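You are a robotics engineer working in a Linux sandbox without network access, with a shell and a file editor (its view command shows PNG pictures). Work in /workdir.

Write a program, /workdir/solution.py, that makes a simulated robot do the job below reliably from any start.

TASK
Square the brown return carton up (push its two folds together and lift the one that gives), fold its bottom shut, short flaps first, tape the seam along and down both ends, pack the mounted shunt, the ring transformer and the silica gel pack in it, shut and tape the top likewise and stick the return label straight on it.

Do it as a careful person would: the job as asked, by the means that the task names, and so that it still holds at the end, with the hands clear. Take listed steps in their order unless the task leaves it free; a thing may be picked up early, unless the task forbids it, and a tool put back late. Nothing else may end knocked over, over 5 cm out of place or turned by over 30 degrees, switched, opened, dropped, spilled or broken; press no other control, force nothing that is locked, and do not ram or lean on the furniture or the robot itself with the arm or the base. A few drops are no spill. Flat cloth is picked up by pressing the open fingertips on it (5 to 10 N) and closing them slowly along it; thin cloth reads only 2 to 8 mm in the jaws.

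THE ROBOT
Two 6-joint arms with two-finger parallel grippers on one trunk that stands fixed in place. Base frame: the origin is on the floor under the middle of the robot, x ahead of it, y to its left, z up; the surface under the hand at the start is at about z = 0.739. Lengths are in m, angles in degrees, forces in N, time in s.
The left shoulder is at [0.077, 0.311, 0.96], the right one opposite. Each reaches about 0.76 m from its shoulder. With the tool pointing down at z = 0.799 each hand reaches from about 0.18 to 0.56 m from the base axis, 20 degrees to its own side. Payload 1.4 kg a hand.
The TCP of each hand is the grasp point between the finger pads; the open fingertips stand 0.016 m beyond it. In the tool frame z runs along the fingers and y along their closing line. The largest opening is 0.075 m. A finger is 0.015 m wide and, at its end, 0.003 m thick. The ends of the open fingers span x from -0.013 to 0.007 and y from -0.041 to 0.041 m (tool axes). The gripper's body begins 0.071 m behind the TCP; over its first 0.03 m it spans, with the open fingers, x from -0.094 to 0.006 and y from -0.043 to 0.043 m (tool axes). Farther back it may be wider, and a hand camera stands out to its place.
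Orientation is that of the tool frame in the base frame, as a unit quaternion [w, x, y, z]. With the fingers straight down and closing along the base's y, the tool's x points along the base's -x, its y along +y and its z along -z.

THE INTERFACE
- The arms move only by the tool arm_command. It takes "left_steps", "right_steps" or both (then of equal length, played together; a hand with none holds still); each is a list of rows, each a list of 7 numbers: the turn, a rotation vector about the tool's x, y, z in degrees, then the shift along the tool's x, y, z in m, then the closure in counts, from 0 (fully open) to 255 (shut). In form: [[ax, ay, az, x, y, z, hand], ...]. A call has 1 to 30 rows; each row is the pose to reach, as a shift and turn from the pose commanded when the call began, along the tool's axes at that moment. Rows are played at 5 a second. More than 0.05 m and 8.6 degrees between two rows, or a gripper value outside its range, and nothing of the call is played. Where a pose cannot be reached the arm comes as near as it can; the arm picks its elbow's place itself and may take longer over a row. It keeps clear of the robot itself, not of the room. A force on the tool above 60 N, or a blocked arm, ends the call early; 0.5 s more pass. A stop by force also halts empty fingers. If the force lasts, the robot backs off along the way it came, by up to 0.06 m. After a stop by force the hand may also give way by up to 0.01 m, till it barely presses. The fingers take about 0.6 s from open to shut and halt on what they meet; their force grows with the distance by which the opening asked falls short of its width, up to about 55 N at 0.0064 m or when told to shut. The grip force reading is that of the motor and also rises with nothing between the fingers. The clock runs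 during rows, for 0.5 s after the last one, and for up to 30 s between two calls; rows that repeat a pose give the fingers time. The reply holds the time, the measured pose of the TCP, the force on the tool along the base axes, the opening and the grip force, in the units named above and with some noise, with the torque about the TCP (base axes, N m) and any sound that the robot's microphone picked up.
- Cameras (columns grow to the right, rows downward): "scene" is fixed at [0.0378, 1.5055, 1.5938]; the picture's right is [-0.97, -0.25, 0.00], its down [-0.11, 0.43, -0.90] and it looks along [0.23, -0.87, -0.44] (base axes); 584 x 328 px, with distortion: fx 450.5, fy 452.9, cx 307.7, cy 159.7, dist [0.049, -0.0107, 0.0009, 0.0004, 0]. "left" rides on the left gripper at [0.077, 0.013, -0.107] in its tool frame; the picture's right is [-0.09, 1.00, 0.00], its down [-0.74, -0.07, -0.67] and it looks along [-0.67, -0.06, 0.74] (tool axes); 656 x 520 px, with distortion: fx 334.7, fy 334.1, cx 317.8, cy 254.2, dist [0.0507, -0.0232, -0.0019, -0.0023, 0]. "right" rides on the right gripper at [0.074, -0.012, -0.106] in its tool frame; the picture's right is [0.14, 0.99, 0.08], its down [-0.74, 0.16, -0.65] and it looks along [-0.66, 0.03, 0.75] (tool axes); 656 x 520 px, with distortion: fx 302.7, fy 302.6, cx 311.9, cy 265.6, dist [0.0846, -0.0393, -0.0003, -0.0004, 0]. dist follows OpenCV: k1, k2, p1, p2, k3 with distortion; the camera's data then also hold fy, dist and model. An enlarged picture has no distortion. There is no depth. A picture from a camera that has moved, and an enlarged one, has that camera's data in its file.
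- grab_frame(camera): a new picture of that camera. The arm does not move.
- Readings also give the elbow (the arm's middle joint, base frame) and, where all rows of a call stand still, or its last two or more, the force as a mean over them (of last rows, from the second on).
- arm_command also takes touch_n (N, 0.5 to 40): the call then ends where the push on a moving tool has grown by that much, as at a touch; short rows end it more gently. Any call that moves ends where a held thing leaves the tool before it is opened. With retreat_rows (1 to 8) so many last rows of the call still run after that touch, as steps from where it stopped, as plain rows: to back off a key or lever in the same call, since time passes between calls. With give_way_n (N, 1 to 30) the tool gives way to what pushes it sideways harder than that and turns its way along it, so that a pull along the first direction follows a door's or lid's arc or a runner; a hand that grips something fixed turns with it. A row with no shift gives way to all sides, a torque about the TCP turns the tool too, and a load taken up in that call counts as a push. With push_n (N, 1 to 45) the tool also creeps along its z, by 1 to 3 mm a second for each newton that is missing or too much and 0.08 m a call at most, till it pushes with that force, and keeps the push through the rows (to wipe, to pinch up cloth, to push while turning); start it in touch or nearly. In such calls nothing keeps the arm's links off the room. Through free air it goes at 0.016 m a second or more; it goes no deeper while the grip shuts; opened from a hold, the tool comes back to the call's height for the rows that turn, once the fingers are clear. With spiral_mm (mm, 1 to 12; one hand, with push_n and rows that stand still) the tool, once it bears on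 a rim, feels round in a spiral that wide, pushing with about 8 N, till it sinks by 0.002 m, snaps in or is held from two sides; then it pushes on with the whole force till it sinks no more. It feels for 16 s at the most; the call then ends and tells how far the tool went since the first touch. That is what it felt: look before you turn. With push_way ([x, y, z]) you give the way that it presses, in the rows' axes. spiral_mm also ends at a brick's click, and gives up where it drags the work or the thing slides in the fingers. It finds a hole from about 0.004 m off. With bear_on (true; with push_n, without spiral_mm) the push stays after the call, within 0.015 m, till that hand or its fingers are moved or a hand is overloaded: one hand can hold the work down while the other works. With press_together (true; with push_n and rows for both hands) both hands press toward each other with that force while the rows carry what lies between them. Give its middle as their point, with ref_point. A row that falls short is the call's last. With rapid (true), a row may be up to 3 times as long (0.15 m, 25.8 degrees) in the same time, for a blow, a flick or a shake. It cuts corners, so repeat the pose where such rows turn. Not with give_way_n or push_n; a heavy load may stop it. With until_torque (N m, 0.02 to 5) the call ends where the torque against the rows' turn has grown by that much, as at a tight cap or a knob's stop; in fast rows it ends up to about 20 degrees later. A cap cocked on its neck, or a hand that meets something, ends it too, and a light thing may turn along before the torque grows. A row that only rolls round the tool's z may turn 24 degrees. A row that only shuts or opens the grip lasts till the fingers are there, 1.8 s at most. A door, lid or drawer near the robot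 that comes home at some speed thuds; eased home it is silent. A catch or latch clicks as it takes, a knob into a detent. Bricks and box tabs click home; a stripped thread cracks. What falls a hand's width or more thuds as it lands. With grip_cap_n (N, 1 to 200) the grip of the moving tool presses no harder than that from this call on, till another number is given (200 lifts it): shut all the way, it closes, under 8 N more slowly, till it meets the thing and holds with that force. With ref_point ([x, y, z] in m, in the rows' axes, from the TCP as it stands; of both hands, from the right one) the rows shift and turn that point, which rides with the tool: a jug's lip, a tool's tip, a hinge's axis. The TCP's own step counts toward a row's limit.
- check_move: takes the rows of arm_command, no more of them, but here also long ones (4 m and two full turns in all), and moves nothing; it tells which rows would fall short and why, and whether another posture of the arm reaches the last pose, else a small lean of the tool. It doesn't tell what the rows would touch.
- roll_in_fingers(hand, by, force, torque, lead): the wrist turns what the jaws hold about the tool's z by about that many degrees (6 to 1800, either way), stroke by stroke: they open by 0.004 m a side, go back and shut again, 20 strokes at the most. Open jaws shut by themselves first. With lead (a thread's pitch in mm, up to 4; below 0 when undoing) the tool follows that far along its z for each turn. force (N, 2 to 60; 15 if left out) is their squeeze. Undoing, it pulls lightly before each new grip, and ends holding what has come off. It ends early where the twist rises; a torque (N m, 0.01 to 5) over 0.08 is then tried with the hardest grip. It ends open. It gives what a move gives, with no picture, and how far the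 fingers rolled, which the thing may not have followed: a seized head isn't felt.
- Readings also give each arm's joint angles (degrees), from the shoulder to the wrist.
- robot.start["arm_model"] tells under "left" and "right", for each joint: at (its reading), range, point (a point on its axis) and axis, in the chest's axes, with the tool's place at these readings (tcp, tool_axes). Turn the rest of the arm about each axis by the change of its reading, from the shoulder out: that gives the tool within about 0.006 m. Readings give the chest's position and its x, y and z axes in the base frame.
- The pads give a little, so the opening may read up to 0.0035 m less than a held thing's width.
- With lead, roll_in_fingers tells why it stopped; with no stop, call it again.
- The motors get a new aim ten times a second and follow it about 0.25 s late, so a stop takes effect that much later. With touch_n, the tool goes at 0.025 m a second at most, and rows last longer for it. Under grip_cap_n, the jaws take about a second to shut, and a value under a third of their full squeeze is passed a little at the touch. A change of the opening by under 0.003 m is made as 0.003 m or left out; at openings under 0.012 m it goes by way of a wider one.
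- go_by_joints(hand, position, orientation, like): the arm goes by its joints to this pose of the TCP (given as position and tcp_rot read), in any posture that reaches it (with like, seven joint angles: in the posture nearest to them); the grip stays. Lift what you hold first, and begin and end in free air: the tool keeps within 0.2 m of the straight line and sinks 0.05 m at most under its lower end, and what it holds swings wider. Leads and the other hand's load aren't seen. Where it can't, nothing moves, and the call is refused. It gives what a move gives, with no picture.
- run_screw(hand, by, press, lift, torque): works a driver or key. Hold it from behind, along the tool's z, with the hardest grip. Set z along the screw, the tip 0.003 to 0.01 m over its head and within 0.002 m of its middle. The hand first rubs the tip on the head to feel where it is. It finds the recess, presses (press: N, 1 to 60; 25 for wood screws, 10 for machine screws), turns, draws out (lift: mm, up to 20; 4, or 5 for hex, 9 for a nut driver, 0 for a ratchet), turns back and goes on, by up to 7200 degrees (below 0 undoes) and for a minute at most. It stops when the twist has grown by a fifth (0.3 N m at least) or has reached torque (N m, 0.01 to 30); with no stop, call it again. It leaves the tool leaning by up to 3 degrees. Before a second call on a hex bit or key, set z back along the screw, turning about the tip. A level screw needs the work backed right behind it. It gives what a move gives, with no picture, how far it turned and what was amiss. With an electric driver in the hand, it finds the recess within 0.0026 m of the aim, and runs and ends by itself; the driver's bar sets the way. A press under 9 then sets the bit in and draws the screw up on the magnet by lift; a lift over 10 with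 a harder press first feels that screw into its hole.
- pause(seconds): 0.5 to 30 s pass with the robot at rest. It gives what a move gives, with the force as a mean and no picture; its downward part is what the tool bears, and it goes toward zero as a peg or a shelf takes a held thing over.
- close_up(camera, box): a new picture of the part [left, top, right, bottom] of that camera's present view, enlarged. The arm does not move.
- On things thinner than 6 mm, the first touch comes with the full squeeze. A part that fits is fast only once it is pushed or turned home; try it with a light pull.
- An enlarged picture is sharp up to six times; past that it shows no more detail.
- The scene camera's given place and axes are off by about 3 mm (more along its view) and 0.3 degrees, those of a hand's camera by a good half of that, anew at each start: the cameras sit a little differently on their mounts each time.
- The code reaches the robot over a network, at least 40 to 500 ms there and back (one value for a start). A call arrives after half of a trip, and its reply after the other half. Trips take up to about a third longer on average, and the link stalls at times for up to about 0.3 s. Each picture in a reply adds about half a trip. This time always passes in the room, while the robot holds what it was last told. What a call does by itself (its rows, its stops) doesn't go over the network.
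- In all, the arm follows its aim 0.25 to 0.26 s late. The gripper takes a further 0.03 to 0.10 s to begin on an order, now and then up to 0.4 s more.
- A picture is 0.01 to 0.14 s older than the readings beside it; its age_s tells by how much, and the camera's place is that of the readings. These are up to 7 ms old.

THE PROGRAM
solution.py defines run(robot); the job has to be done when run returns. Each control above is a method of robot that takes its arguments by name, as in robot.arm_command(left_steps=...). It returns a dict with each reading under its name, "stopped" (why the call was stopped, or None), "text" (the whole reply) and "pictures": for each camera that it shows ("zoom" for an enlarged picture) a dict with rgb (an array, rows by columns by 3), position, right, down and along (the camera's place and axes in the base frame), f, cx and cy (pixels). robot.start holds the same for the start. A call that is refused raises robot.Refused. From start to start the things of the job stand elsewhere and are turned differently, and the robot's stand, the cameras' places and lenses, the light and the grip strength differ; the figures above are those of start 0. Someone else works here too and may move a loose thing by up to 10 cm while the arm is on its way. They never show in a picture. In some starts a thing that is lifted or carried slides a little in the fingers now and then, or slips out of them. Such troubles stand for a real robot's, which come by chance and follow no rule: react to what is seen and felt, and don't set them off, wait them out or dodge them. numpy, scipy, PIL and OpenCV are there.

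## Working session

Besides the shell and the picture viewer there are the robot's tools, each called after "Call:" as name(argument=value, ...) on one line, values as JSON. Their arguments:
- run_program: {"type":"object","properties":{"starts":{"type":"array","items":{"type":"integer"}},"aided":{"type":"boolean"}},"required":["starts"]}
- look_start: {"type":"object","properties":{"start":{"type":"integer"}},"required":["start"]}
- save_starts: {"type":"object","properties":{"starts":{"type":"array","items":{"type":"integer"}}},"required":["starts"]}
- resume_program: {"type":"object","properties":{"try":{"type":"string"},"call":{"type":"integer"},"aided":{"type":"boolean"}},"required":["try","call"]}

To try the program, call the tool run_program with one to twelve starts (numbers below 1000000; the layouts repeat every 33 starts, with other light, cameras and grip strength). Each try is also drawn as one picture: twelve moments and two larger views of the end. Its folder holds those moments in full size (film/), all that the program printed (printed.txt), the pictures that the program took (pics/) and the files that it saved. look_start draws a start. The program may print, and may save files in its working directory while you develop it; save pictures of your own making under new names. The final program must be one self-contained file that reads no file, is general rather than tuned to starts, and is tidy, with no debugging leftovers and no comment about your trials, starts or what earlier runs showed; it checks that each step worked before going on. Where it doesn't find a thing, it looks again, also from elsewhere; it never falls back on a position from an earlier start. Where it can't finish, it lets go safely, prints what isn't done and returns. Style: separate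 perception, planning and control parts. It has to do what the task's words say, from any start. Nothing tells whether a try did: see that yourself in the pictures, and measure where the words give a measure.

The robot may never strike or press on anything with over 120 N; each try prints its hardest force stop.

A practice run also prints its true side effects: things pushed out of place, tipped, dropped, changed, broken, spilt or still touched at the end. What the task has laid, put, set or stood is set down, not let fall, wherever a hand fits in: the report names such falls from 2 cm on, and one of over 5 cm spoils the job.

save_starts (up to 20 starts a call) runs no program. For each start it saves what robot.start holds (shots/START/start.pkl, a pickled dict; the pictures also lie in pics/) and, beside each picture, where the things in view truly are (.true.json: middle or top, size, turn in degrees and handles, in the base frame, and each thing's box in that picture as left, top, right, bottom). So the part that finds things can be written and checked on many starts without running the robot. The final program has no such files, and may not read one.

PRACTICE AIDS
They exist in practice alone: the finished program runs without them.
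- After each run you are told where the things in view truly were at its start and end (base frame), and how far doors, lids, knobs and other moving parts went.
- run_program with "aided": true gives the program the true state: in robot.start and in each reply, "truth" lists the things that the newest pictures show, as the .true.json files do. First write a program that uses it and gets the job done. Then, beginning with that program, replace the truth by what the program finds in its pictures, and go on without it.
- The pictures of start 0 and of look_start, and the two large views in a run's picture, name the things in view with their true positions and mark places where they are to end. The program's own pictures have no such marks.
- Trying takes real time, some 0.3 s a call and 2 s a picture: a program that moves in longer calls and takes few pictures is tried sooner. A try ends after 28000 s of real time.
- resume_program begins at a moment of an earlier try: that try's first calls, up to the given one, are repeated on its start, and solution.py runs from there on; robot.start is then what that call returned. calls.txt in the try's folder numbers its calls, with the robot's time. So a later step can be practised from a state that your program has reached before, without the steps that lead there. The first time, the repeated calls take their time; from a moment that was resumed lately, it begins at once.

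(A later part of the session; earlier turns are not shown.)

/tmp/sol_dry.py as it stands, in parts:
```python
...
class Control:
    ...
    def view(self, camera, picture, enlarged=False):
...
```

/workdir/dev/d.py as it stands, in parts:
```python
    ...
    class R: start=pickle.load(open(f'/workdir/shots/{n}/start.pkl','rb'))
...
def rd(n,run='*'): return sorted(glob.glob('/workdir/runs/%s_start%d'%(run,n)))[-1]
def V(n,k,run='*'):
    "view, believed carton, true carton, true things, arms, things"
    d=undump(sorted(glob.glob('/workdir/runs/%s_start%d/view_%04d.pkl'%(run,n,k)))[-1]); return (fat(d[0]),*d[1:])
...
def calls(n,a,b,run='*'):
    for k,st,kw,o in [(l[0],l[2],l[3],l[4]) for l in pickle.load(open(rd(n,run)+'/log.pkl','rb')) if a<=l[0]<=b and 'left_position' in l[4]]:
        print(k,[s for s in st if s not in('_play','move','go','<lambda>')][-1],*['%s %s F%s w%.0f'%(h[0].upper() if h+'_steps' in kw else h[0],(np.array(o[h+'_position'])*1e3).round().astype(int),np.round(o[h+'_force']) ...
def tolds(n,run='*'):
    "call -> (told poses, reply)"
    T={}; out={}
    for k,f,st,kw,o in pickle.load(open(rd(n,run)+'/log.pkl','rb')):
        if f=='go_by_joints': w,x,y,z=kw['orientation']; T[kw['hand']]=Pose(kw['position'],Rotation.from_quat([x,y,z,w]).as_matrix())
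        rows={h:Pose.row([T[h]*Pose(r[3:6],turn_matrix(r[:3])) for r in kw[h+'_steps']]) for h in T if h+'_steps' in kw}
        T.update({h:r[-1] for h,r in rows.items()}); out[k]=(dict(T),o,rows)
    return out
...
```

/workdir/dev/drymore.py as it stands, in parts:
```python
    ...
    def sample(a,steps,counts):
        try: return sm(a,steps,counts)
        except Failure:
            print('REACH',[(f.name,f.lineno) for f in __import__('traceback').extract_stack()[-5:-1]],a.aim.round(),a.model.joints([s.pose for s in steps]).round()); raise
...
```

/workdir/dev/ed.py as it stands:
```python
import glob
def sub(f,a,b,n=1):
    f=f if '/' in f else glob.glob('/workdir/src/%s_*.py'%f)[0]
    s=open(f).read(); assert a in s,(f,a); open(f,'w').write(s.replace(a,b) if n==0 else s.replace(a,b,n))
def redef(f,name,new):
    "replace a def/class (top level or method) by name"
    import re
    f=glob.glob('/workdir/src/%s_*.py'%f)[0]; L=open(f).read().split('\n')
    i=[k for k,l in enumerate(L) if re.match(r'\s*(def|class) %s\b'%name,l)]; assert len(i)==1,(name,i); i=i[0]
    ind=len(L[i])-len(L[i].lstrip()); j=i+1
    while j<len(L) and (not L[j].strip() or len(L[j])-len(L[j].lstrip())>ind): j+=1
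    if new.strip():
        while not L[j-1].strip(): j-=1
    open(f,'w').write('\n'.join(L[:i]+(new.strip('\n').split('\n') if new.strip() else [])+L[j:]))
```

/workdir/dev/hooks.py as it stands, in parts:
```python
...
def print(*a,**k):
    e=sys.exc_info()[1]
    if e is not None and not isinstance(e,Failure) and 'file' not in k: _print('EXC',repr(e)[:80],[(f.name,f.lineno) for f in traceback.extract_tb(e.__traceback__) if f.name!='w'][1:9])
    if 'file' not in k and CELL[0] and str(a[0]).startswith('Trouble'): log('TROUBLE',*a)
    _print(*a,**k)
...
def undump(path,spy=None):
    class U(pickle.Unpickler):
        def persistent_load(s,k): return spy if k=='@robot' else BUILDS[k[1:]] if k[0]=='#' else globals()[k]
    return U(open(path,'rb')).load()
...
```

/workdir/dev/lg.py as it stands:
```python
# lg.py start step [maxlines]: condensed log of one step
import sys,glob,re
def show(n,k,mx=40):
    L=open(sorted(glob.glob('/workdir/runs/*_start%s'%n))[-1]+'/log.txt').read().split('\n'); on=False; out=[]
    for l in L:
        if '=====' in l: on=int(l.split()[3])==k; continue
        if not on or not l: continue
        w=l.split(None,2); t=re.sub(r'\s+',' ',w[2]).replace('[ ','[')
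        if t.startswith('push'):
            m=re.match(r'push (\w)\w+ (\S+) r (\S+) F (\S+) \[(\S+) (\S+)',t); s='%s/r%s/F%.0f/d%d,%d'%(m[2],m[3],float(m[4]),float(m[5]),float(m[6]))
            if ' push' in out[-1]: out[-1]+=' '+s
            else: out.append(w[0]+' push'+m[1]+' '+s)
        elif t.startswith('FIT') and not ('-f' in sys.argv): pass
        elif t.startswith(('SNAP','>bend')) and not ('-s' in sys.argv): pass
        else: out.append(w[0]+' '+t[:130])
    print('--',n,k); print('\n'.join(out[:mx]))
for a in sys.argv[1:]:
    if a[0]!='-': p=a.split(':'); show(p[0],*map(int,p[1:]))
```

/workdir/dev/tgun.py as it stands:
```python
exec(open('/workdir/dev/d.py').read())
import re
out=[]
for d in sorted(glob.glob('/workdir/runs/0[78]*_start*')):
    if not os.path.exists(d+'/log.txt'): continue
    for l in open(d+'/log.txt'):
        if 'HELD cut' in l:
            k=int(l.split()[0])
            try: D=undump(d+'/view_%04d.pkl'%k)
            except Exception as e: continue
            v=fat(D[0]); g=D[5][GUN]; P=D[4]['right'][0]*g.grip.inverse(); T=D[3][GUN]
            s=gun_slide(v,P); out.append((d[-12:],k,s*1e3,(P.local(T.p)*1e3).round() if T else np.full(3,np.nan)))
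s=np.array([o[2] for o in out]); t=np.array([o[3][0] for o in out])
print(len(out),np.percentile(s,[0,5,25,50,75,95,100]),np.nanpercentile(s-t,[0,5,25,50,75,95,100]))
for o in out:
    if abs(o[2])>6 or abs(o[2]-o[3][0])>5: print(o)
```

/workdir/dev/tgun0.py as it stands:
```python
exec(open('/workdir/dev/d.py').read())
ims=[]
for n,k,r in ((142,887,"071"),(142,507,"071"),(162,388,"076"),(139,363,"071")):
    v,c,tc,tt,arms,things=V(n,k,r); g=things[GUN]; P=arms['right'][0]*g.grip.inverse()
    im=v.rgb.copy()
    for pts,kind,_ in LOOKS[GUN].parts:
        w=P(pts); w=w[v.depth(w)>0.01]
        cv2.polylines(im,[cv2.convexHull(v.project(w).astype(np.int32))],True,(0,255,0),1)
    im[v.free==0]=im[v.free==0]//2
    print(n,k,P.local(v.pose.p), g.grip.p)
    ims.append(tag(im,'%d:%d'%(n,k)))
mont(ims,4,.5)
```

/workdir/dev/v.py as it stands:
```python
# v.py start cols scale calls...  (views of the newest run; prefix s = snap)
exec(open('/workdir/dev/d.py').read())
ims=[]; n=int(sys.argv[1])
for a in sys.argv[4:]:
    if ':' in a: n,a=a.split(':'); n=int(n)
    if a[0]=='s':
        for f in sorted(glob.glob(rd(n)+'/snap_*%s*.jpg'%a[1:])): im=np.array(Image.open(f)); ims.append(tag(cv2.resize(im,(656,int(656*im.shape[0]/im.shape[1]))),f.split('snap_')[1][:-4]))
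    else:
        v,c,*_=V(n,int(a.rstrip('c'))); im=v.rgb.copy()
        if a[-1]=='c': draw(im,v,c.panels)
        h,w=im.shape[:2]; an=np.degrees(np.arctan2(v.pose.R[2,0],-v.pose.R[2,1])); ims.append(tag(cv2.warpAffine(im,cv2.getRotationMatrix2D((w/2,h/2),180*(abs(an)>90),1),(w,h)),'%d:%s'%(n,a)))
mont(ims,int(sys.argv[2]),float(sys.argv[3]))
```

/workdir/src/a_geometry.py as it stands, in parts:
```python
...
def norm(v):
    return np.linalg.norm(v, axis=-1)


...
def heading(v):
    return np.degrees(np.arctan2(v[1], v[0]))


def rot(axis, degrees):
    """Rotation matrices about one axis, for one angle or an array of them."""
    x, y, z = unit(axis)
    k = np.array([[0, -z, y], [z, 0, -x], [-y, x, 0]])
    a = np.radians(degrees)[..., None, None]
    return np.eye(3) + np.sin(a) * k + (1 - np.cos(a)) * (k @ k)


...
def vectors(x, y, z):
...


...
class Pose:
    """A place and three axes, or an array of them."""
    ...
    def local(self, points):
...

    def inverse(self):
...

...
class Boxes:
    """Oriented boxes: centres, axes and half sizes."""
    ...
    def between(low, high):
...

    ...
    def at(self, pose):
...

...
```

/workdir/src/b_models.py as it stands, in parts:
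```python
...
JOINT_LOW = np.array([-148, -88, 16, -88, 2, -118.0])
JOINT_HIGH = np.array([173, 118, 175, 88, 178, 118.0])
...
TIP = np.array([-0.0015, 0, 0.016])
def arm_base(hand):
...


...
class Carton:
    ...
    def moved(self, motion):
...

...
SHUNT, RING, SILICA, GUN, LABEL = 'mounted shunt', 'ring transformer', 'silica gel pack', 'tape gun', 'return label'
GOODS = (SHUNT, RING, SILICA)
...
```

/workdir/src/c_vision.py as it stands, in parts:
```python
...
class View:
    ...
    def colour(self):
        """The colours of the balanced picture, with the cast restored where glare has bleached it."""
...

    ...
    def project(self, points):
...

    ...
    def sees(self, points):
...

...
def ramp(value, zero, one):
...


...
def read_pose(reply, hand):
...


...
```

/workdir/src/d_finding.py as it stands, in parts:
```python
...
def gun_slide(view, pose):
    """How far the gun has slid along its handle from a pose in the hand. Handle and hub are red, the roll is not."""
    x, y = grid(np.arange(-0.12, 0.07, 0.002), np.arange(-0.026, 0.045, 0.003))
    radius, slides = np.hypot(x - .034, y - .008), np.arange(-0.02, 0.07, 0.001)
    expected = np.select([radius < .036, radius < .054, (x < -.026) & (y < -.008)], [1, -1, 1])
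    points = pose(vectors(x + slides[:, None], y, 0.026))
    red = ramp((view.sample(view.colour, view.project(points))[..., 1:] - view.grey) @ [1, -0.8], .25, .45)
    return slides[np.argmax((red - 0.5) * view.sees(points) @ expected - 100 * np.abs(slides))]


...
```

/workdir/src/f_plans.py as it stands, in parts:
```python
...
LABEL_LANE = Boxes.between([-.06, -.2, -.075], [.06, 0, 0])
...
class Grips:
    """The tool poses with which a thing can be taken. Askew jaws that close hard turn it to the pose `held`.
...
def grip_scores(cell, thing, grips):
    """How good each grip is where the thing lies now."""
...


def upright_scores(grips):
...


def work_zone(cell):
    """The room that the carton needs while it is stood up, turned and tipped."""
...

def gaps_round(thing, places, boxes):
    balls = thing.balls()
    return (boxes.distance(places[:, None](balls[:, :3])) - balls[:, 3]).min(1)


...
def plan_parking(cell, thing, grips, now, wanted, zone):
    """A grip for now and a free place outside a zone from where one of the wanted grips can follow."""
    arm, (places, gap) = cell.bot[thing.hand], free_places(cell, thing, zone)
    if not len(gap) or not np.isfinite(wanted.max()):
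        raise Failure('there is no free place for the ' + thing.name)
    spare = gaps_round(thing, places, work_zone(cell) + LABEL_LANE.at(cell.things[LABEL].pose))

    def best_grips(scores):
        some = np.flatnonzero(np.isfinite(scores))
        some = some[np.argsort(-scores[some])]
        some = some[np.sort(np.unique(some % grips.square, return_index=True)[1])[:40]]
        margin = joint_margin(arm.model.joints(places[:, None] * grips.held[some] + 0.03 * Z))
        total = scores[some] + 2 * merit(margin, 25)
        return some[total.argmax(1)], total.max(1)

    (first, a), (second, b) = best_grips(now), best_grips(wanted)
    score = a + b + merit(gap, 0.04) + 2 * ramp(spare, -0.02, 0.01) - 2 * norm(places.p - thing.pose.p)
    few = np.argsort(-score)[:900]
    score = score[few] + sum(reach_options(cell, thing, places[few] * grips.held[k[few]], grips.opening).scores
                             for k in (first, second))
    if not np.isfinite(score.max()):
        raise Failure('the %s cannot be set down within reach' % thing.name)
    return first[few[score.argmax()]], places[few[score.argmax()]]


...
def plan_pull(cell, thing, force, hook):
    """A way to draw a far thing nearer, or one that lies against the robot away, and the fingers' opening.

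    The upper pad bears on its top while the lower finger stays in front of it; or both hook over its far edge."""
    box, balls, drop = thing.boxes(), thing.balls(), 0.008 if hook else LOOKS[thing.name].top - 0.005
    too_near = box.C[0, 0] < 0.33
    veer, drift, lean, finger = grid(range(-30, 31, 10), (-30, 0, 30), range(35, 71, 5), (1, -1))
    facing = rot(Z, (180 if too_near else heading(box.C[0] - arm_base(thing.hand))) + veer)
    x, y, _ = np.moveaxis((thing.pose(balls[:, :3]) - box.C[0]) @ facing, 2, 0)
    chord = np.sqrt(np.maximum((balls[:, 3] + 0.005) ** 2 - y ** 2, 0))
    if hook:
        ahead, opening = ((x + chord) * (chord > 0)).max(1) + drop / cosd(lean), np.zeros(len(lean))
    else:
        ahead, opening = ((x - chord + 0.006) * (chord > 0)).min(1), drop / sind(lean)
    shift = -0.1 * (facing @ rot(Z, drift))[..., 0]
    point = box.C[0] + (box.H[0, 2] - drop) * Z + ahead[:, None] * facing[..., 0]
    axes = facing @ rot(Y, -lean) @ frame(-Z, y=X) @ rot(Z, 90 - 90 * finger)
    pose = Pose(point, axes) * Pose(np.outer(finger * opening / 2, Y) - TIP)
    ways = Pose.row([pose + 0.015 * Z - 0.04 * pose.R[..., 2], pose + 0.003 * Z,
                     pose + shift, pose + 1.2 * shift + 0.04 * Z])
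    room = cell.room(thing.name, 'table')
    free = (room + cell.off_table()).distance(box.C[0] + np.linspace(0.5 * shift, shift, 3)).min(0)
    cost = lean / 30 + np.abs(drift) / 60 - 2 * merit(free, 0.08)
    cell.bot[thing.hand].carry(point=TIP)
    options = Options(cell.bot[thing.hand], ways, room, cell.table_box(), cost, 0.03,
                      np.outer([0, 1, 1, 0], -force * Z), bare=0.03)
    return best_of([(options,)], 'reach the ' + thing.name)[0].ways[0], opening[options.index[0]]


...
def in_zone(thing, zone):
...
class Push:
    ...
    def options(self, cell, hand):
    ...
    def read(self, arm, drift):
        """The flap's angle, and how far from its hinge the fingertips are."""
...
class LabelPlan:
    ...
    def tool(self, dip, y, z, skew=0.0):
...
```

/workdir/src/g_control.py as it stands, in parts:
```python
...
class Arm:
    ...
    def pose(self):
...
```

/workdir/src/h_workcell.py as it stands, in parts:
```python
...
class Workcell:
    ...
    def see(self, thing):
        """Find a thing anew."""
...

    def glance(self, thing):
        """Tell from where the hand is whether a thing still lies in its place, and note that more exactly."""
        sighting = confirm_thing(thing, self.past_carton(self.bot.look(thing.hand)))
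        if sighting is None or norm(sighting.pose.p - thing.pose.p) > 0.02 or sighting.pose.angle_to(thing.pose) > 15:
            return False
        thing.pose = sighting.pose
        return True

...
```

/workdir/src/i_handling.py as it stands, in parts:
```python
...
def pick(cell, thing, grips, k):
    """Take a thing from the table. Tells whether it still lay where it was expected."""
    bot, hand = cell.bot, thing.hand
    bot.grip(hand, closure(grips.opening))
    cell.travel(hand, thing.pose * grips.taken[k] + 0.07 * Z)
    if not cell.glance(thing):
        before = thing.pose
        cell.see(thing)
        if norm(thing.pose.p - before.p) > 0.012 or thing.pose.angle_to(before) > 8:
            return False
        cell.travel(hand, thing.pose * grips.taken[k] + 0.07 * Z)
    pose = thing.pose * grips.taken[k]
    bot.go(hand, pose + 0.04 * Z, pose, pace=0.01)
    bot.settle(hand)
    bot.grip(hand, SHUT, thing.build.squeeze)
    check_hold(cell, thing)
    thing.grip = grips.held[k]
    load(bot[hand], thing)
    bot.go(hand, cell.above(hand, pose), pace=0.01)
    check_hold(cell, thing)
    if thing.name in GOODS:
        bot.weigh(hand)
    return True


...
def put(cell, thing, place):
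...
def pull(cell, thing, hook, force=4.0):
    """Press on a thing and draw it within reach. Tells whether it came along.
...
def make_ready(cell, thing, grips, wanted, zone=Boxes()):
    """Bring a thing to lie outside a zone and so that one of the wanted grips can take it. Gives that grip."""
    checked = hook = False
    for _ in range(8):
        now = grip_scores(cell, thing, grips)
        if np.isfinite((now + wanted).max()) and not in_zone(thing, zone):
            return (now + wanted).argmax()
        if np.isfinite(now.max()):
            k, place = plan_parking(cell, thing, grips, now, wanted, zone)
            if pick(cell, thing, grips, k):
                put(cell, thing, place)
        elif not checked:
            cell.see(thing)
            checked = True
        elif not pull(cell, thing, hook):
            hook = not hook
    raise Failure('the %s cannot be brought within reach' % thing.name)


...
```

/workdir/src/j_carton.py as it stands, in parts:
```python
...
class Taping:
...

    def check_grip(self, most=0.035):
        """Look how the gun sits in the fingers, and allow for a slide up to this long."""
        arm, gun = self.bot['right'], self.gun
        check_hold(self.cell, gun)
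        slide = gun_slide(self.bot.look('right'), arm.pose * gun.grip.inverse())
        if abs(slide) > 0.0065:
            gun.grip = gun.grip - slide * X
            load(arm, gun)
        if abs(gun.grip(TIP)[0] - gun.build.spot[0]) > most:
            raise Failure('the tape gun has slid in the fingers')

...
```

```bash
cd /workdir; grep SLIDE runs/087_*/log.txt | awk '$4<-5' | cut -c10-; cat > /tmp/t.py <<'EOF'
exec(open('/workdir/dev/d.py').read())
calls(297,538,546,'087'); calls(297,564,571,'087')
T=tolds(297,'087'); c=undump(rd(297,'087')+'/6.ckpt')[0]; m=c.bot['left'].model
v,_,_,tt,arms,things=V(297,540,'087'); S=tt[SHUNT]; print('table',c.table,S.p,things[SHUNT].pose.p)
for k in list(range(541,546))+list(range(566,571)):
    told,o,rows=T[k]
    if 'left_position' not in o: continue
    r=read_pose(o,'left'); q=inverse('left',r.p,r.R); P=m.tool(q); qt=inverse('left',told['left'].p,told['left'].R)
    print(k,'tip',(S.local(P(TIP))*1e3).round(),'z',P.R[:,2]@S.R,'y',P.R[:,1]@S.R,'q',q.round(),'dq',(qt-q).round(1),o['left_grip_force'])
EOF
python3 /tmp/t.py; python3 dev/v.py 297 2 0.8 540 565
```

```text
start292/log.txt:377 t922 SLIDE -16 [ 1. -1.  6.]
start294/log.txt:460 t1075 SLIDE -20 [-2. -0.  7.]
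start298/log.txt:350 t784 SLIDE -10 [-1. -2.  2.]
start299/log.txt:390 t969 SLIDE -6 [1. 1. 2.]
start300/log.txt:394 t845 SLIDE -8 [ 2. -1.  4.]
start301/log.txt:352 t848 SLIDE -13 [-2. -0.  1.]
start302/log.txt:428 t941 SLIDE -13 [-1.  1.  0.]
538 follow L [551 329 826] F[-6  0  0] w71 r [ 312 -132 1101] F[3 0 3] w32 
539 follow L [558 323 826] F[-4  0  1] w71 r [ 312 -132 1101] F[4 0 3] w32 
541 pick L [557 320 786] F[-4 -2 13] w72 r [ 312 -132 1101] F[4 0 3] w32 
542 settle L [557 320 786] F[-3 -3 14] w72 r [ 312 -132 1101] F[4 0 2] w32 
543 settle L [557 320 786] F[-4 -3 13] w72 r [ 312 -132 1101] F[4 0 3] w32 
544 settle L [557 320 786] F[-4 -2 13] w72 r [ 312 -132 1101] F[4 0 3] w32 
545 grip L [558 326 776] F[-5  0 12] w0 r [ 312 -132 1101] F[ 3 -1  2] w32 
546 pause l [558 326 776] F[-5  0 13] w0 r [ 312 -132 1101] F[3 0 2] w32 
564 follow L [566 325 827] F[-5 -1  0] w71 r [ 273 -378 1032] F[0 2 1] w32 
566 pick L [565 325 787] F[ 5  2 16] w71 r [ 273 -378 1032] F[0 0 1] w32 
567 settle L [565 325 786] F[-5  2 14] w71 r [ 273 -378 1032] F[0 1 1] w32 
568 settle L [565 325 786] F[-4  1 14] w71 r [ 273 -378 1032] F[0 1 1] w32 
569 settle L [565 325 786] F[-4  0 13] w71 r [ 273 -378 1032] F[0 0 1] w32 
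570 grip L [550 324 786] F[-6  1 12] w0 r [ 272 -378 1032] F[0 0 2] w32 
571 pause l [550 324 786] F[-6  0 13] w0 r [ 272 -378 1032] F[-1  1  0] w32 
table 0.7385700232247411 [0.558 0.32  0.755] [0.558 0.326 0.739]
541 tip [ 4.  1. 19.] z [ 0.182 -0.09  -0.979] y [-0.498 -0.867 -0.013] q [   6.   55.   71.   51.  101. -106.] dq [-0.4  4.2  1.8 -5.2 -1.8 -0. ] 0.4
542 tip [ 4.  1. 19.] z [ 0.182 -0.09  -0.979] y [-0.498 -0.867 -0.013] q [   6.   55.   71.   51.  101. -106.] dq [-0.8  4.2  1.8 -5.2 -2.6 -0. ] 1.0
543 tip [ 4.  1. 19.] z [ 0.182 -0.09  -0.979] y [-0.498 -0.867 -0.013] q [   6.   55.   71.   51.  101. -106.] dq [-0.8  4.2  1.8 -5.2 -2.6 -0. ] 0.7
544 tip [ 4.  1. 19.] z [ 0.182 -0.09  -0.979] y [-0.498 -0.867 -0.013] q [   6.   55.   71.   51.  101. -106.] dq [-0.8  4.2  1.8 -5.2 -2.6 -0. ] 1.0
545 tip [10. -1.  9.] z [ 0.196 -0.093 -0.976] y [-0.483 -0.876 -0.013] q [   6.   56.   71.   50.  102. -105.] dq [-0.4  2.7  1.8 -3.7 -3.4 -0.6] 6.7
566 tip [ 6. -8. 19.] z [-0.017 -0.004 -1.   ] y [ 0.255  0.967 -0.008] q [-8. 67. 45. 67. 88. 75.] dq [ 0.3  4.1  2.2 -4.8  0.8  0.2] 0.9
567 tip [ 5. -8. 19.] z [-0.015 -0.003 -1.   ] y [ 0.256  0.967 -0.006] q [-8. 67. 45. 67. 89. 75.] dq [ 0.5  4.   2.3 -5.   1.5  0.8] 0.8
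568 tip [ 5. -8. 19.] z [-0.015 -0.003 -1.   ] y [ 0.256  0.967 -0.006] q [-8. 67. 45. 67. 89. 75.] dq [ 0.5  4.   2.3 -5.   1.5  0.8] 0.7
569 tip [ 5. -8. 19.] z [-0.015 -0.003 -1.   ] y [ 0.256  0.967 -0.006] q [-8. 67. 45. 67. 89. 75.] dq [ 0.5  4.   2.3 -5.   1.5  0.8] 0.7
570 tip [ 8.  8. 18.] z [-0.005  0.058 -0.998] y [0.26  0.964 0.055] q [-8. 67. 46. 71. 89. 75.] dq [ 0.5  4.1  2.  -8.2  0.9  1. ] 23.7
```

View /workdir/dev/m.png

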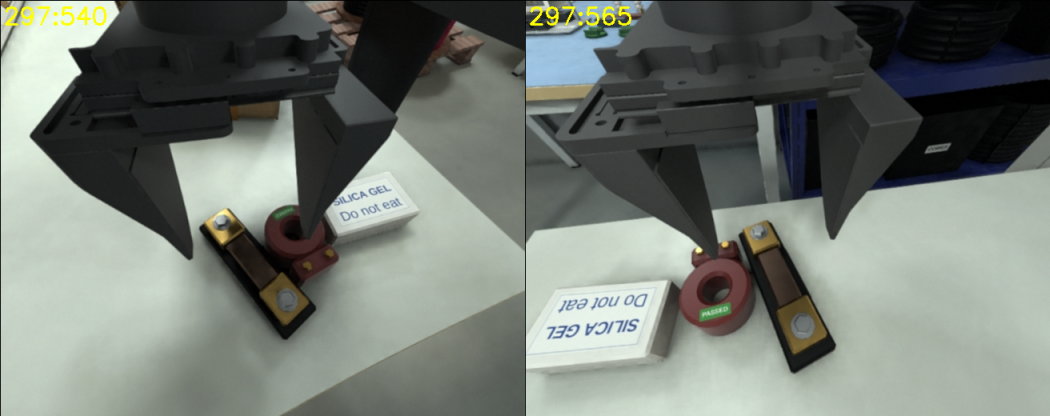

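```bash
cd /workdir; cat > /tmp/t.py <<'EOF'
exec(open('/workdir/dev/d.py').read())
for k in (502,515,526,536,540,565):
    v,_,_,tt,arms,things=V(297,k,'087'); print(k,*['%s bel %s true %s |'%(n[:6],things[n].pose.p[:2],tt[n] and tt[n].p[:2]) for n in GOODS])
EOF
python3 /tmp/t.py; grep PARK runs/087_start297/log.txt | head -4; sed -i 's/for n,k,r in .*/for n,k,r in ((292,377,"087"),(294,460,"087"),(298,350,"087"),(301,352,"087")):/' dev/tgun0.py; python3 dev/tgun0.py; sed -n '/^class Options/,$p' src/e_planning.py
```

```text
502 mounte bel [0.653 0.198] true [0.653 0.197] | ring t bel [0.546 0.275] true [0.545 0.269] | silica bel [0.437 0.331] true [0.439 0.326] |
515 mounte bel [0.624 0.273] true [0.652 0.198] | ring t bel [0.546 0.275] true [0.528 0.316] | silica bel [0.437 0.331] true [0.439 0.326] |
526 mounte bel [0.608 0.271] true [0.595 0.265] | ring t bel [0.546 0.275] true [0.528 0.316] | silica bel [0.437 0.331] true [0.439 0.326] |
536 mounte bel [0.559 0.342] true [0.558 0.32 ] | ring t bel [0.546 0.275] true [0.514 0.317] | silica bel [0.437 0.331] true [0.439 0.326] |
540 mounte bel [0.558 0.326] true [0.558 0.32 ] | ring t bel [0.546 0.275] true [0.514 0.317] | silica bel [0.437 0.331] true [0.439 0.326] |
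565 mounte bel [0.567 0.327] true [0.566 0.321] | ring t bel [0.546 0.275] true [0.519 0.32 ] | silica bel [0.437 0.331] true [0.439 0.326] |
71 t190 PARK ring transformer [0.546 0.275] -8
359 t868 PARK tape gun [ 0.474 -0.396] -98
434 t1030 PARK tape gun [ 0.474 -0.396] -98
562 t1348 PARK mounted shunt [0.362 0.226] 37
292 377 [ 0.003 -0.006  0.123] [-0.051 -0.018  0.006]
294 460 [ 0.006 -0.017  0.126] [-0.051 -0.018  0.006]
298 350 [ 0.004 -0.014  0.123] [-0.051 -0.018  0.006]
301 352 [ 0.005 -0.008  0.123] [-0.051 -0.018  0.006]
class Options:
    """The best of many ways (n x m poses) that one hand could take.

    The whole arm keeps clear of `room`. All of it but the last `bare` metres of the fingers keeps clear of `work`,
    which is given once or for each of the m stages. `forces` are those that the tool is to exert at the stages.
    Postures near those at which the arm has fallen short count against a way.
    `index`, `score` and `ways` list the best ones; `scores` rates all, with minus infinity for those that won't do."""

    def __init__(self, arm, ways, room, work=Boxes(), cost=0.0, opening=0.0, forces=np.zeros(3),
                 bare=0.035, keep=50, least=0):
        q = arm.model.joints(ways)
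        asked = q + arm.twist(q, np.asarray(forces), arm.point) + arm.twist(q, arm.weight * Z, arm.middle)
        jump = np.abs(np.diff(q, axis=1, prepend=q[:, :1])).max(2)
        margin = np.min([joint_margin(q), joint_margin(asked), 75 - jump], (0, 2))
        repeats = sum(ramp(np.abs(q - posture).max(2).min(1), 20, 8) for posture in arm.shortfalls)
        score = merit(margin, 15) - cost - 2 * repeats
        best = np.argsort(-score)[:max(1, min(15 * keep, (margin > 0).sum()))]
        tool = np.vstack([gripper_balls(opening), arm.load_balls])
        centres, radii = arm_balls(arm.model, q[best], tool)
        counted = np.ones(len(radii), bool)
        counted[:len(tool)] = tool[:, 2] < TIP[2] - bare
        counted[len(tool) - len(arm.load_balls):len(tool)] = bare == 0
        stages = [work] * q.shape[1] if isinstance(work, Boxes) else work
        work_gap = np.min([(w.distance(centres[:, k, counted]) - radii[counted]).min(1)
                           for k, w in enumerate(stages)], 0)
        told, told_radii = arm_balls(arm.model.as_read(), asked[best], gripper_balls(opening))
        room_gap = np.minimum(((room + ROBOT_BODY).distance(centres) - radii).min((1, 2)),
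                              (ROBOT_BODY.distance(told) - told_radii).min((1, 2)) - 0.005)
        score = score[best] + 2 * merit(room_gap, 0.025) + 2 * merit(work_gap, 0.012)
        self.scores = np.full(len(q), -np.inf)
        self.scores[best] = np.where((margin[best] > least) & (np.minimum(room_gap, work_gap) > -0.002), score, -np.inf)
        kept = np.argsort(-score)[:keep]
        self.index, self.score, self.ways = best[kept], score[kept], ways[best[kept]]
        self.margins = np.column_stack([margin[self.index], 1e3 * room_gap[kept], 1e3 * work_gap[kept]])
        self.true, self.told = (centres[kept], radii), (told[kept], told_radii)

    def beside(self, other, enough):
        """The best pair of ways for both hands: its score and its rank among the options of each hand."""
        gaps = np.array([np.minimum(ball_gaps((self.true[0][k], self.true[1]), other.true),
                                    ball_gaps((self.told[0][k], self.told[1]), other.told) - 0.01).min(1)
                         for k in range(len(self.index))])
        score = self.score[:, None] + other.score + 2 * merit(gaps, enough)
        i, j = np.unravel_index(score.argmax(), score.shape)
        return score[i, j], i, j
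```

View /workdir/dev/m.png

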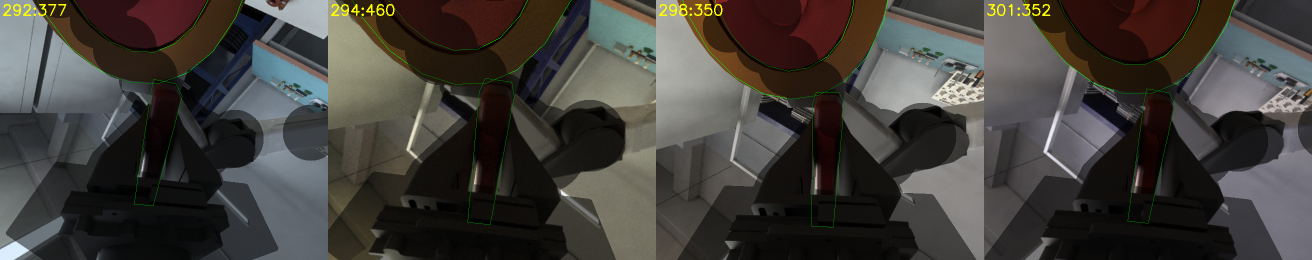

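```bash
cd /workdir; cat > /tmp/e.py <<'EOF'
exec(open('/workdir/dev/ed.py').read())
sub('d','''    points = pose(vectors(x + slides[:, None], y, 0.026))
    red = ramp((view.sample(view.colour, view.project(points))[..., 1:] - view.grey) @ [1, -0.8], .25, .45)
    return slides[np.argmax((red - 0.5) * view.sees(points) @ expected - 100 * np.abs(slides))]
''','''    pixels = view.project(pose(vectors(x + slides[:, None], y, 0.026)))
    red = np.float32(ramp((view.colour[..., 1:] - view.grey) @ [1, -0.8], .25, .45) - 0.5)
    return slides[np.argmax(view.sample(red, pixels) @ expected - 100 * np.abs(slides))]
''')
sub('h','''    def glance(self''','''    def neighbours(self, thing):
        return [other for other in self.things.values()
                if other.name not in (thing.name, LABEL) and norm(other.pose.p - thing.pose.p) < 0.22]

    def see_around(self, thing):
        """Find a thing anew, and also those near it, which may have been pushed."""
        self.see(thing)
        for other in self.neighbours(thing):
            with contextlib.suppress(Failure):
                self.see(other)

    def glance(self''')
sub('f','''def gaps_round(''','''def access(thing):
    """The room round a thing and toward the arm that is needed to take it or to draw it nearer."""
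    toward = Pose(thing.pose.p, rot(Z, heading(arm_base(thing.hand) - thing.pose.p)))
    far = norm((arm_base(thing.hand) - thing.pose.p)[:2]) > 0.5
    return Boxes.between([-.06, -.06, 0], [.15 if far else .06, .06, .1]).at(toward)


def gaps_round(''')
sub('f','''    spare = gaps_round(thing, places, work_zone(cell) + LABEL_LANE.at(cell.things[LABEL].pose))
''','''    lanes = [LABEL_LANE.at(t.pose) if t.name == LABEL else access(t) for t in cell.things.values() if t is not thing]
    spare = gaps_round(thing, places, sum(lanes, work_zone(cell)))
''')
sub('f','''                     pose + shift, pose + 1.2 * shift + 0.04 * Z])''','''                     pose + shift / 3, pose + shift / 1.5, pose + shift, pose + 1.2 * shift + 0.04 * Z])''')
sub('f','np.outer([0, 1, 1, 0], -force * Z), bare=0.03)','np.outer([0, 1, 1, 1, 1, 0], -force * Z), bare=0.03)')
sub('f',"thing.name)[0].ways[0], opening[options.index[0]]","thing.name)[0].ways[0][[0, 1, -2, -1]], opening[options.index[0]]")
sub('i','''    cell.see(thing)
    return norm(thing.pose.p - before.p) > 0.025
''','''    cell.see_around(thing)
    return norm(thing.pose.p - before.p) > 0.025


def make_room(cell, thing, zone):
    """Move a neighbour that bars the access to a thing. Tells whether there was one that could be moved."""
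    for other in cell.neighbours(thing):
        grips = Grips(other)
        now = grip_scores(cell, other, grips)
        if in_zone(other, access(thing)) and np.isfinite(now.max()):
            try:
                k, place = plan_parking(cell, other, grips, now, upright_scores(grips), zone + access(thing))
            except Failure:
                continue
            if pick(cell, other, grips, k):
                put(cell, other, place)
            return True
    return False
''')
sub('i','''            cell.see(thing)
            checked = True
        elif not pull(cell, thing, hook):''','''            cell.see_around(thing)
            checked = True
        elif not (make_room(cell, thing, zone) or pull(cell, thing, hook)):''')
sub('i','''            cell.see(thing)
    except Failure:''','''            cell.see_around(thing)
    except Failure:''')
sub('i','for _ in range(8):','for _ in range(10):')
sub('/workdir/dev/tgun.py',"if 'HELD cut' in l:","if 'HELD cut' in l or 'SLIDE' in l:")
EOF
python3 /tmp/e.py; python3 dev/tgun.py; grep -n "def arm_base" -A3 src/*.py; python3 dev/lg.py 294:3:70 | cut -c1-120
```

```text
262 [-5.   -2.   -1.    0.    1.    4.95 38.  ] [-30.  -4.  -3.  -2.  -1.   1.   5.]
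('071_start139', 363, 8.000000000000025, array([ 8., -3.,  2.]))
('071_start142', 507, 1.0000000000000182, array([ 7., -6.,  4.]))
('076_start162', 388, 9.000000000000025, array([ 4., -3., -6.]))
('086_start290', 811, 38.00000000000005, array([68.,  1., 15.]))
('087_start292', 390, 16.000000000000032, array([18., -4.,  4.]))
('087_start294', 473, 17.000000000000032, array([19., -2.,  4.]))
('087_start298', 362, 9.000000000000025, array([11., -4.,  2.]))
('087_start300', 406, 8.000000000000025, array([12., -5.,  3.]))
('087_start301', 365, 13.000000000000028, array([12., -2.,  1.]))
('087_start302', 440, 12.000000000000028, array([14., -4.,  2.]))
src/b_models.py:12:def arm_base(hand):
src/b_models.py-13-    return np.array([0.06, 0.3 * SIDE[hand], 0.96])
src/b_models.py-14-
src/b_models.py-15-
-- 294 3
230 PLAN turn the carton [39. 46. 47.] ['left']
230 >lead_by_flaps
236 GRIP left 0.0025
245 CARTON [0.461 -0.05 0.868] yaw -29 up 0 op 88 fl [0 95 0 73 0 0 0 0]
245 PLAN crease the flap [28. 38. 9.] ['left']
245 >lead_by_flaps
251 GRIP left 0.0028
260 CARTON [0.46 -0.057 0.868] yaw -30 up 0 op 88 fl [0 96 10 74 0 0 0 0]
260 PLAN crease the flap [13. 35. 12.] ['right']
260 >lead_by_flaps
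266 GRIP right 0.0028
275 CARTON [0.456 -0.056 0.868] yaw -30 up 0 op 88 fl [0 95 9 74 0 0 0 0]
275 PLAN crease the flap [11. 35. 12.] ['right']
275 >lead_by_flaps
281 GRIP right 0.0028
291 CARTON [0.455 -0.054 0.868] yaw -29 up 0 op 88 fl [0 94 8 75 0 0 0 0]
291 PLAN crease the flap [10. 34. 13.] ['right']
291 >lead_by_flaps
298 GRIP right 0.0028
307 CARTON [0.456 -0.049 0.868] yaw -29 up 0 op 88 fl [0 98 10 74 0 0 0 0]
307 PAIR plan_long_flap [32. 41. 13.] [19. 62. 14.]
317 pushl 15/r61/F5/d0,0 18/r60/F7/d-2,-1 19/r59/F9/d-2,-1 22/r58/F11/d-1,-1 25/r58/F13/d-1,-1 28/r58/F15/d-1,-1 32/r57/
331 CARTON [0.459 -0.048 0.868] yaw -30 up 0 op 88 fl [0 95 23 77 0 0 0 0]
331 PAIR plan_long_flap [31. 41. 15.] [18. 62. 14.]
339 pushl 25/r59/F5/d0,0 31/r59/F8/d0,0 35/r59/F9/d0,0 39/r59/F11/d0,1 46/r59/F12/d0,1 82/r57/F14/d2,1 89/r52/F11/d2,0
353 CARTON [0.461 -0.047 0.868] yaw -31 up 0 op 88 fl [0 94 52 85 0 0 0 0]
353 PLAN crease the flap [16. 38. 4.] ['left']
353 >lead_by_flaps
359 GRIP left 0.0025
372 CARTON [0.369 0.132 0.868] yaw -4 up 0 op 88 fl [19 95 55 56 0 0 0 0]
372 TROUBLE Trouble while trying to fold the long bottom flaps: the long flaps do not stay folded.
372 >let_go
378 CARTON [0.368 0.131 0.868] yaw -4 up 0 op 88 fl [16 95 53 78 0 0 0 0]
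378 PLAN turn the carton [33. 44. 40.] ['left']
378 >lead_by_flaps
385 GRIP left 0.0025
394 CARTON [0.46 -0.043 0.868] yaw -28 up 0 op 89 fl [15 94 50 85 0 0 0 0]
394 PAIR plan_long_flap [20. 42. 13.] [32. 52. 28.]
403 pushr 34/r58/F5/d-1,-1 52/r55/F6/d-3,-1 67/r53/F6/d-2,-1 84/r49/F6/d-1,-1 88/r49/F6/d0,-1
415 CARTON [0.461 -0.048 0.868] yaw -29 up 0 op 90 fl [54 98 50 87 0 0 0 0]
```

```bash
cd /workdir; python3 dev/lg.py 301:4:70 | cut -c1-150 | grep -v " roll " | head -40; python3 dev/lg.py 301:8:30 | cut -c1-130; python3 dev/lg.py 295:8:30 | cut -c1-130
```

```text
-- 301 4
306 >pick tape gun
309 GLANCE tape gun [309] [0.342 -0.326] -84 m 0.91 v 0.80 s 1.00 ERR [-1. -3.] 0.4
312 GRIP right 0.0218
314 >hold_shut
314 PLAN hold the flaps down [32. 43. inf] []
326 SLIDE 0 [-1. -1. 1.]
328 NOTE heard rip
330 NOTE heard rip
331 NOTE heard rip
333 SLIDE 0 [-1. 3. 1.]
337 NOTE heard rip
338 NOTE heard rip, rip
338 PAIR plan_steady [22. 35. 8.] [27. 34. inf]
342 NOTE heard rip, rip, rip, rip, rip
343 NOTE heard rip
344 NOTE heard rip
345 SLIDE 0 [-2. -1. 1.]
345 >steady
352 SLIDE -13 [-2. -0. 1.]
353 NOTE heard rip
358 NOTE heard rip
359 NOTE heard rip
362 NOTE heard snap
365 HELD cut tape gun [12. -2. 1.]
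367 PARK tape gun [0.343 -0.325] 172
367 >put tape gun
368 NOTE right hand out of reach, approached as far as the arm can row 26 (row 26: the arm can't take that pose from this posture; sho
368 FAIL put the right arm fell short
368 TROUBLE Trouble while trying to tape the bottom: the right arm fell short.
368 >let_go
371 NOTE right hand out of reach, approached as far as the arm can row 1 (row 1: the arm can't take that pose from this posture; short
371 FAIL go the right arm fell short
371 PARK tape gun [0.343 -0.325] 172
371 >put tape gun
374 NOTE right hand out of reach, approached as far as the arm can row 9 (row 9: joint 6 at its end (1 is at the shoulder); short by 0
374 FAIL put the right arm fell short
374 FAIL let_go the right arm fell short
374 TROUBLE Trouble while trying to tape the bottom: the right arm fell short.
374 >let_go
-- 301 8
504 FIND silica gel pack [504] [0.719 0.21 ] -120 m 1.00 v 1.00 s 1.04 ERR [3. -3.] -1.1
504 >pull silica gel pack
504 PLAN reach the silica gel pack [26. 44. 23.] []
517 FIND silica gel pack [517] [0.634 0.233] -121 m 1.00 v 1.00 s 1.03 ERR [2. -3.] -1.4
517 pulled True hook False
517 PARK silica gel pack [0.556 0.275] 97
517 >pick silica gel pack
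520 GLANCE silica gel pack [520] [0.643 0.238] -120 m 0.89 v 1.00 s 1.01 ERR [11. 3.] -0.2
526 GRIP left 0.0548
526 FAIL go a pose is out of the left arm's reach
526 FAIL pick a pose is out of the left arm's reach
526 TROUBLE Trouble while trying to pack the silica gel pack: a pose is out of the left arm's reach.
526 >let_go
529 PARK silica gel pack [0.556 0.275] 97
529 >put silica gel pack
531 >set_down silica gel pack
539 CARTON [0.43 0.026 0.8 ] yaw 54 up 1 op 88 fl [90 90 90 90 0 0 0 0]
539 >pick silica gel pack
541 GLANCE silica gel pack [541] [0.555 0.271] 96 m 1.00 v 1.00 s 1.03 ERR [-2. 0.] -1.2
547 GRIP left 0.0548
549 WEIGHT 2.3 left 2
549 PACK [-20. -3.289 11.805] z [-0.087 0.104 -0.991] tilt 6 beside 3 gaps [65. 28. 19. 15. 13. 7. 2.] m 26
553 >set_down silica gel pack
561 CARTON [0.428 0.027 0.8 ] yaw 54 up 1 op 88 fl [90 90 90 90 0 0 0 0]
563 FIND silica gel pack [563] [0.439 0.04 ] 54 m 0.98 v 1.00 s 1.02 ERR [-5. 2.] -1.1
-- 295 8
518 PARK silica gel pack [0.539 0.455] -84
518 >pick silica gel pack
521 GLANCE silica gel pack [521] [0.667 0.486] -156 m 1.00 v 1.00 s 1.04 ERR [1. 3.] 0.6
525 GRIP left 0.0551
527 WEIGHT 2.3 left 1
527 >put silica gel pack
528 STOP stopped in row 15 (left hand): the held thing left the tool; the commanded pose is now the measured one
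528 FAIL put a move was stopped: stopped in row 15 (left hand): the held thing left the tool; the commanded pose is now the measur
528 TROUBLE Trouble while trying to pack the silica gel pack: a move was stopped: stopped in row 15 (left hand): the held thing le
528 >let_go
538 CARTON [0.425 0.028 0.797] yaw 54 up 1 op 88 fl [90 90 90 90 0 0 0 0]
540 FIND silica gel pack [540] None
542 FIND silica gel pack [542] None
544 FIND silica gel pack [544] None
546 FIND silica gel pack [546] [0.572 0.45 ] -102 m 1.00 v 1.00 s 1.04 ERR [1. 3.] -1.4
546 >pick silica gel pack
550 GLANCE silica gel pack [550] [0.574 0.446] -102 m 0.98 v 1.00 s 1.03 ERR [3. -1.] -1.1
556 GRIP left 0.0554
558 WEIGHT 2.6 left 1
558 PACK [-20. -3.289 11.807] z [-0.087 0.104 -0.991] tilt 6 beside -0 gaps [65. 28. 19. 15. 14. 7. 2.] m 26
561 >set_down silica gel pack
569 CARTON [0.425 0.029 0.797] yaw 54 up 1 op 88 fl [90 90 90 90 0 0 0 0]
571 FIND silica gel pack [571] [0.433 0.05 ] 51 m 0.81 v 1.00 s 0.98 ERR [-4. 1.] -0.4
```

```bash
cd /workdir; sed -i 's/def check_grip(self, most=0.035)/def check_grip(self, most=0.025)/' src/j_carton.py; cat > /tmp/t.py <<'EOF'
exec(open('/workdir/dev/d.py').read())
calls(294,358,371,'087')
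T=tolds(301,'087')
for k in range(364,380):
    told,o,rows=T[k]
    if 'right_position' not in o: continue
    print(k,np.array(o['right_joint angles']),'told',inverse('right',told['right'].p,told['right'].R).round(),[str(v)[:260] for a,v in o.items() if 'out of reach' in a])
    if k==368: print(inverse('right',rows['right'].p,rows['right'].R)[[0,5,10,15,20,22,24,25,26,-1]].round())
print(JOINT_LOW,JOINT_HIGH)
EOF
python3 /tmp/t.py; sed -n '/^def plan_creasing/,/^def plan_short_flap/p' src/f_plans.py
```

```text
358 pinch L [ 416 -110  978] F[ 5 -6  1] w42 r [ 274 -380 1032] F[0 1 1] w75 
359 grip L [ 416 -110  978] F[ 4 -6  3] w2 r [ 274 -380 1032] F[0 1 1] w75 
360 lead_by_flaps L [436 -80 962] F[ 2 -2  6] w2 r [ 274 -380 1032] F[0 1 1] w75 
361 lead_by_flaps L [428 -94 972] F[-3  3  1] w2 r [ 274 -380 1032] F[0 1 1] w75 
362 lead_by_flaps L [426 -94 977] F[ 2  0 -2] w2 r [ 274 -380 1032] F[-1  1  0] w75 
363 grip L [426 -94 977] F[ 2  0 -2] w32 r [ 274 -380 1032] F[0 1 2] w75 
364 lead_by_flaps L [ 434  -81 1012] F[-3  2 -1] w32 r [ 274 -380 1032] F[0 1 1] w75 
365 follow L [ 396  197 1070] F[4 2 0] w32 r [ 274 -380 1032] F[0 0 2] w75 
367 follow l [ 396  197 1070] F[4 2 0] w32 R [ 304 -190 1160] F[ 1  0 -2] w75 
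369 follow L [ 272  188 1148] F[2 2 3] w32 r [ 304 -190 1160] F[ 0 -1 -2] w75 
371 follow l [ 272  188 1147] F[1 3 2] w32 R [ 251  -49 1137] F[ 1 -2 -1] w75 
364 [ 71.7 -13.3   0.  144.4 -32.  109.9 -38.4] told [ 72. -13. 144. -38. 111. -41.] []
366 [ 71.7 -13.3   0.  144.4 -32.  110.  -38.4] told [ 72. -13. 144. -38. 111. -41.] []
367 [ 71.7 -13.3   0.  144.4 -32.  110.  -38.4] told [ 72. -13. 144. -38. 111. -41.] []
368 [ 86.5 -28.2   0.   65.3 -33.5 115.6 -18.4] told [ 88. -22.  66. -19. 117. -18.] ["row 26 (row 26: the arm can't take that pose from this posture; short by 0.024 m and 4.0 degrees)"]
[[ 71. -14. 142. -39. 111. -40.]
 [ 68. -14. 124. -46. 111. -32.]
 [ 64. -15. 107. -52. 111. -24.]
 [ 67. -18.  93. -50. 110. -20.]
 [ 77. -24.  77. -42. 111. -17.]
 [ 81. -26.  71. -38. 111. -16.]
 [-95. -26.  65. -40.  69. 165.]
 [ 89. -26.  63. -32. 114. -18.]
 [ 92. -25.  62. -28. 116. -20.]
 [ 88. -22.  66. -19. 117. -18.]]
369 [ 86.2 -28.2   0.   65.3 -31.1 115.5 -17.8] told [ 88. -22.  66. -19. 117. -18.] []
370 [ 83.3 -29.7   0.   66.  -31.4 114.4 -15.5] told [ 88. -23.  65. -21. 117. -20.] []
371 [ 48.  -29.3   0.   61.8 -18.2 110.   14.5] told [111. -12.  54. -31. 120. -48.] ["row 1 (row 1: the arm can't take that pose from this posture; short by 0.008 m and 1.0 degrees)"]
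372 [-34.  -27.3   0.   56.2  -7.2  73.3  95.7] told [147. -19.  57. -56. 104. -82.] []
373 [122.3 -28.8   0.   58.3 -29.4 103.2 100.2] told [-58. -21.  60. -40.  76. -78.] []
374 [149.7 -21.4   0.   58.1 -29.9  96.  116. ] told [-15.   8.  73.  14.  89. -23.] ['row 9 (row 9: joint 6 at its end (1 is at the shoulder); short by 0.004 m and 4.0 degrees)']
375 [149.7 -21.4   0.   58.1 -30.   95.8 118.7] told [-15.   8.  73.  14.  89. -23.] []
376 [152.7 -21.5   0.   58.1 -30.1  96.3 106.8] told [-15.   7.  75.  12.  87. -32.] []
377 [143.5  -4.1   0.   30.9 -19.   96.3 111.9] told [-17.  20.  52.  23.  85. -36.] []
378 [143.3  -3.3   0.   29.5 -18.3  95.2 113.7] told [144.  -3.  29. -18.  97. 115.] []
379 [ 91.3 -14.2   0.   39.7 -32.8 118.9  26.4] told [ -87.  -15.   39.  -14.   62. -155.] []
[-148.  -88.   16.  -88.    2. -118.] [173. 118. 175.  88. 178. 118.]
def plan_creasing(cell, side):
    """A pinch that bends a flap till it stays leaning inward. On a short flap it also squares the walls."""
    carton = cell.carton
    square, angles = (carton.sheared(92), (15, 35, 55, 29)) if side % 2 else (carton, (15, 30, 45, 20))
    states = [carton, carton.folded([side], 12)] + [square.folded([side], angle) for angle in angles]
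    poses, leans, alongs, others = zip(*(flap_pinches(state, side, (-.035, -.02, 0, .02, .035)) for state in states))
    away = cosd(angles[-1]) * Z - sind(angles[-1]) * square.outward(side)
    ways = Pose.row([poses[0] + 0.045 * Z, *poses, poses[-1] + 0.045 * away])
    cost = np.abs(leans[0]) / 100 + 3 * np.abs(alongs[0])
    best, hand = best_of([(Options(cell.bot[hand], ways, cell.room('carton'), [others[0], *others, others[-1]], cost,
                                   0.035 if side % 2 else CARD, bare=0), hand) for hand in HANDS], 'crease the flap')
    return {hand: best.ways[0]}, states[-1].sheared(85) if side % 2 else states[-1]


class Push:
    """Fingertips that fold one of the upper flaps inward, as far as `last` degrees.

    While the flap is still steep, one of them stands farther off by `spread`, which keeps the walls square.
    A short flap that takes much force is also pushed aside, which frees its corner from the wall."""

    def __init__(self, carton, side, last, opening, spread=np.zeros(3), run_up=0.03):
        self.hinge, self.out = carton.panels.C[side] + HALF_HEIGHT[side % 2] * Z, carton.outward(side)
        self.first, self.last, self.opening, self.spread = carton.upper_flaps()[side], last, opening, spread
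        self.inset = 0 if side % 2 else 0.012
        may_catch = side % 2 and carton.can_shear() and not spread.any()
        self.aside = 0.45 * carton.outward(side - 1) if may_catch else np.zeros(3)
        if opening:
            spin, *self.leans, tilt = grid((0, 180), range(-10, 61, 5), range(-25, 50, 5), [0])
        else:
            spin, *self.leans, tilt = grid(range(0, 360, 30), range(0, 51, 10), range(0, 41, 10), range(-45, 46, 15))
        self.axes = rot(self.out, tilt) @ frame(-Z, x=self.out) @ rot(Z, spin)
        self.carton, self.side, self.run_up = carton, side, run_up

    def normal(self, angle):
        return sind(angle) * Z + cosd(angle) * self.out

    def step(self, angle, force=0.0, force_angle=0.0, gap=0.006):
        point = self.hinge + (0.06 - self.inset * angle / 90) * self.normal(angle + 90) + gap * self.normal(angle)
        lean = self.leans[0] + (self.leans[1] - self.leans[0]) * angle / self.last
        spread = self.spread * ramp(angle, 60, 20)
        pose = tips(point + spread / 3, rot(np.cross(Z, self.out), lean) @ self.axes)
        return Step(pose, closure(self.opening + norm(spread)),
                    max(force - 4, 0) * self.aside - force * self.normal(force_angle))

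    def stages(self):
        angles = np.linspace(self.first, self.last, 6)
        return [self.first, *angles], [self.step(self.first, gap=self.run_up)] + [self.step(a, 6.5, a) for a in angles]

    def counterforces(self):
        return [-step.force * [1, 1, 0] for step in self.stages()[1]]

    def options(self, cell, hand):
        angles, steps = self.stages()
        cell.bot[hand].carry(point=TIP)
        work, cost = [self.carton.folded([self.side], a).panels for a in angles], np.abs(np.subtract(*self.leans)) / 200
        return Options(cell.bot[hand], Pose.row([s.pose for s in steps]), cell.room('carton'), work, cost,
                       self.opening + norm(self.spread), np.array([s.force for s in steps]))

    def choose(self, index):
        self.axes, self.leans = self.axes[index], [lean[index] for lean in self.leans]

    def read(self, arm, drift):
        """The flap's angle, and how far from its hinge the fingertips are."""
        line = arm.pose(TIP - 0.003 * Z) - self.hinge - drift
        inward, up = -line @ self.out, line[2]
        radius = max(np.hypot(inward, up), 0.01)
        return wrap(np.degrees(np.arctan2(inward, up) + np.arcsin(0.006 / radius)) - 90) + 90, radius


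def plan_short_flap(cell, side):
```

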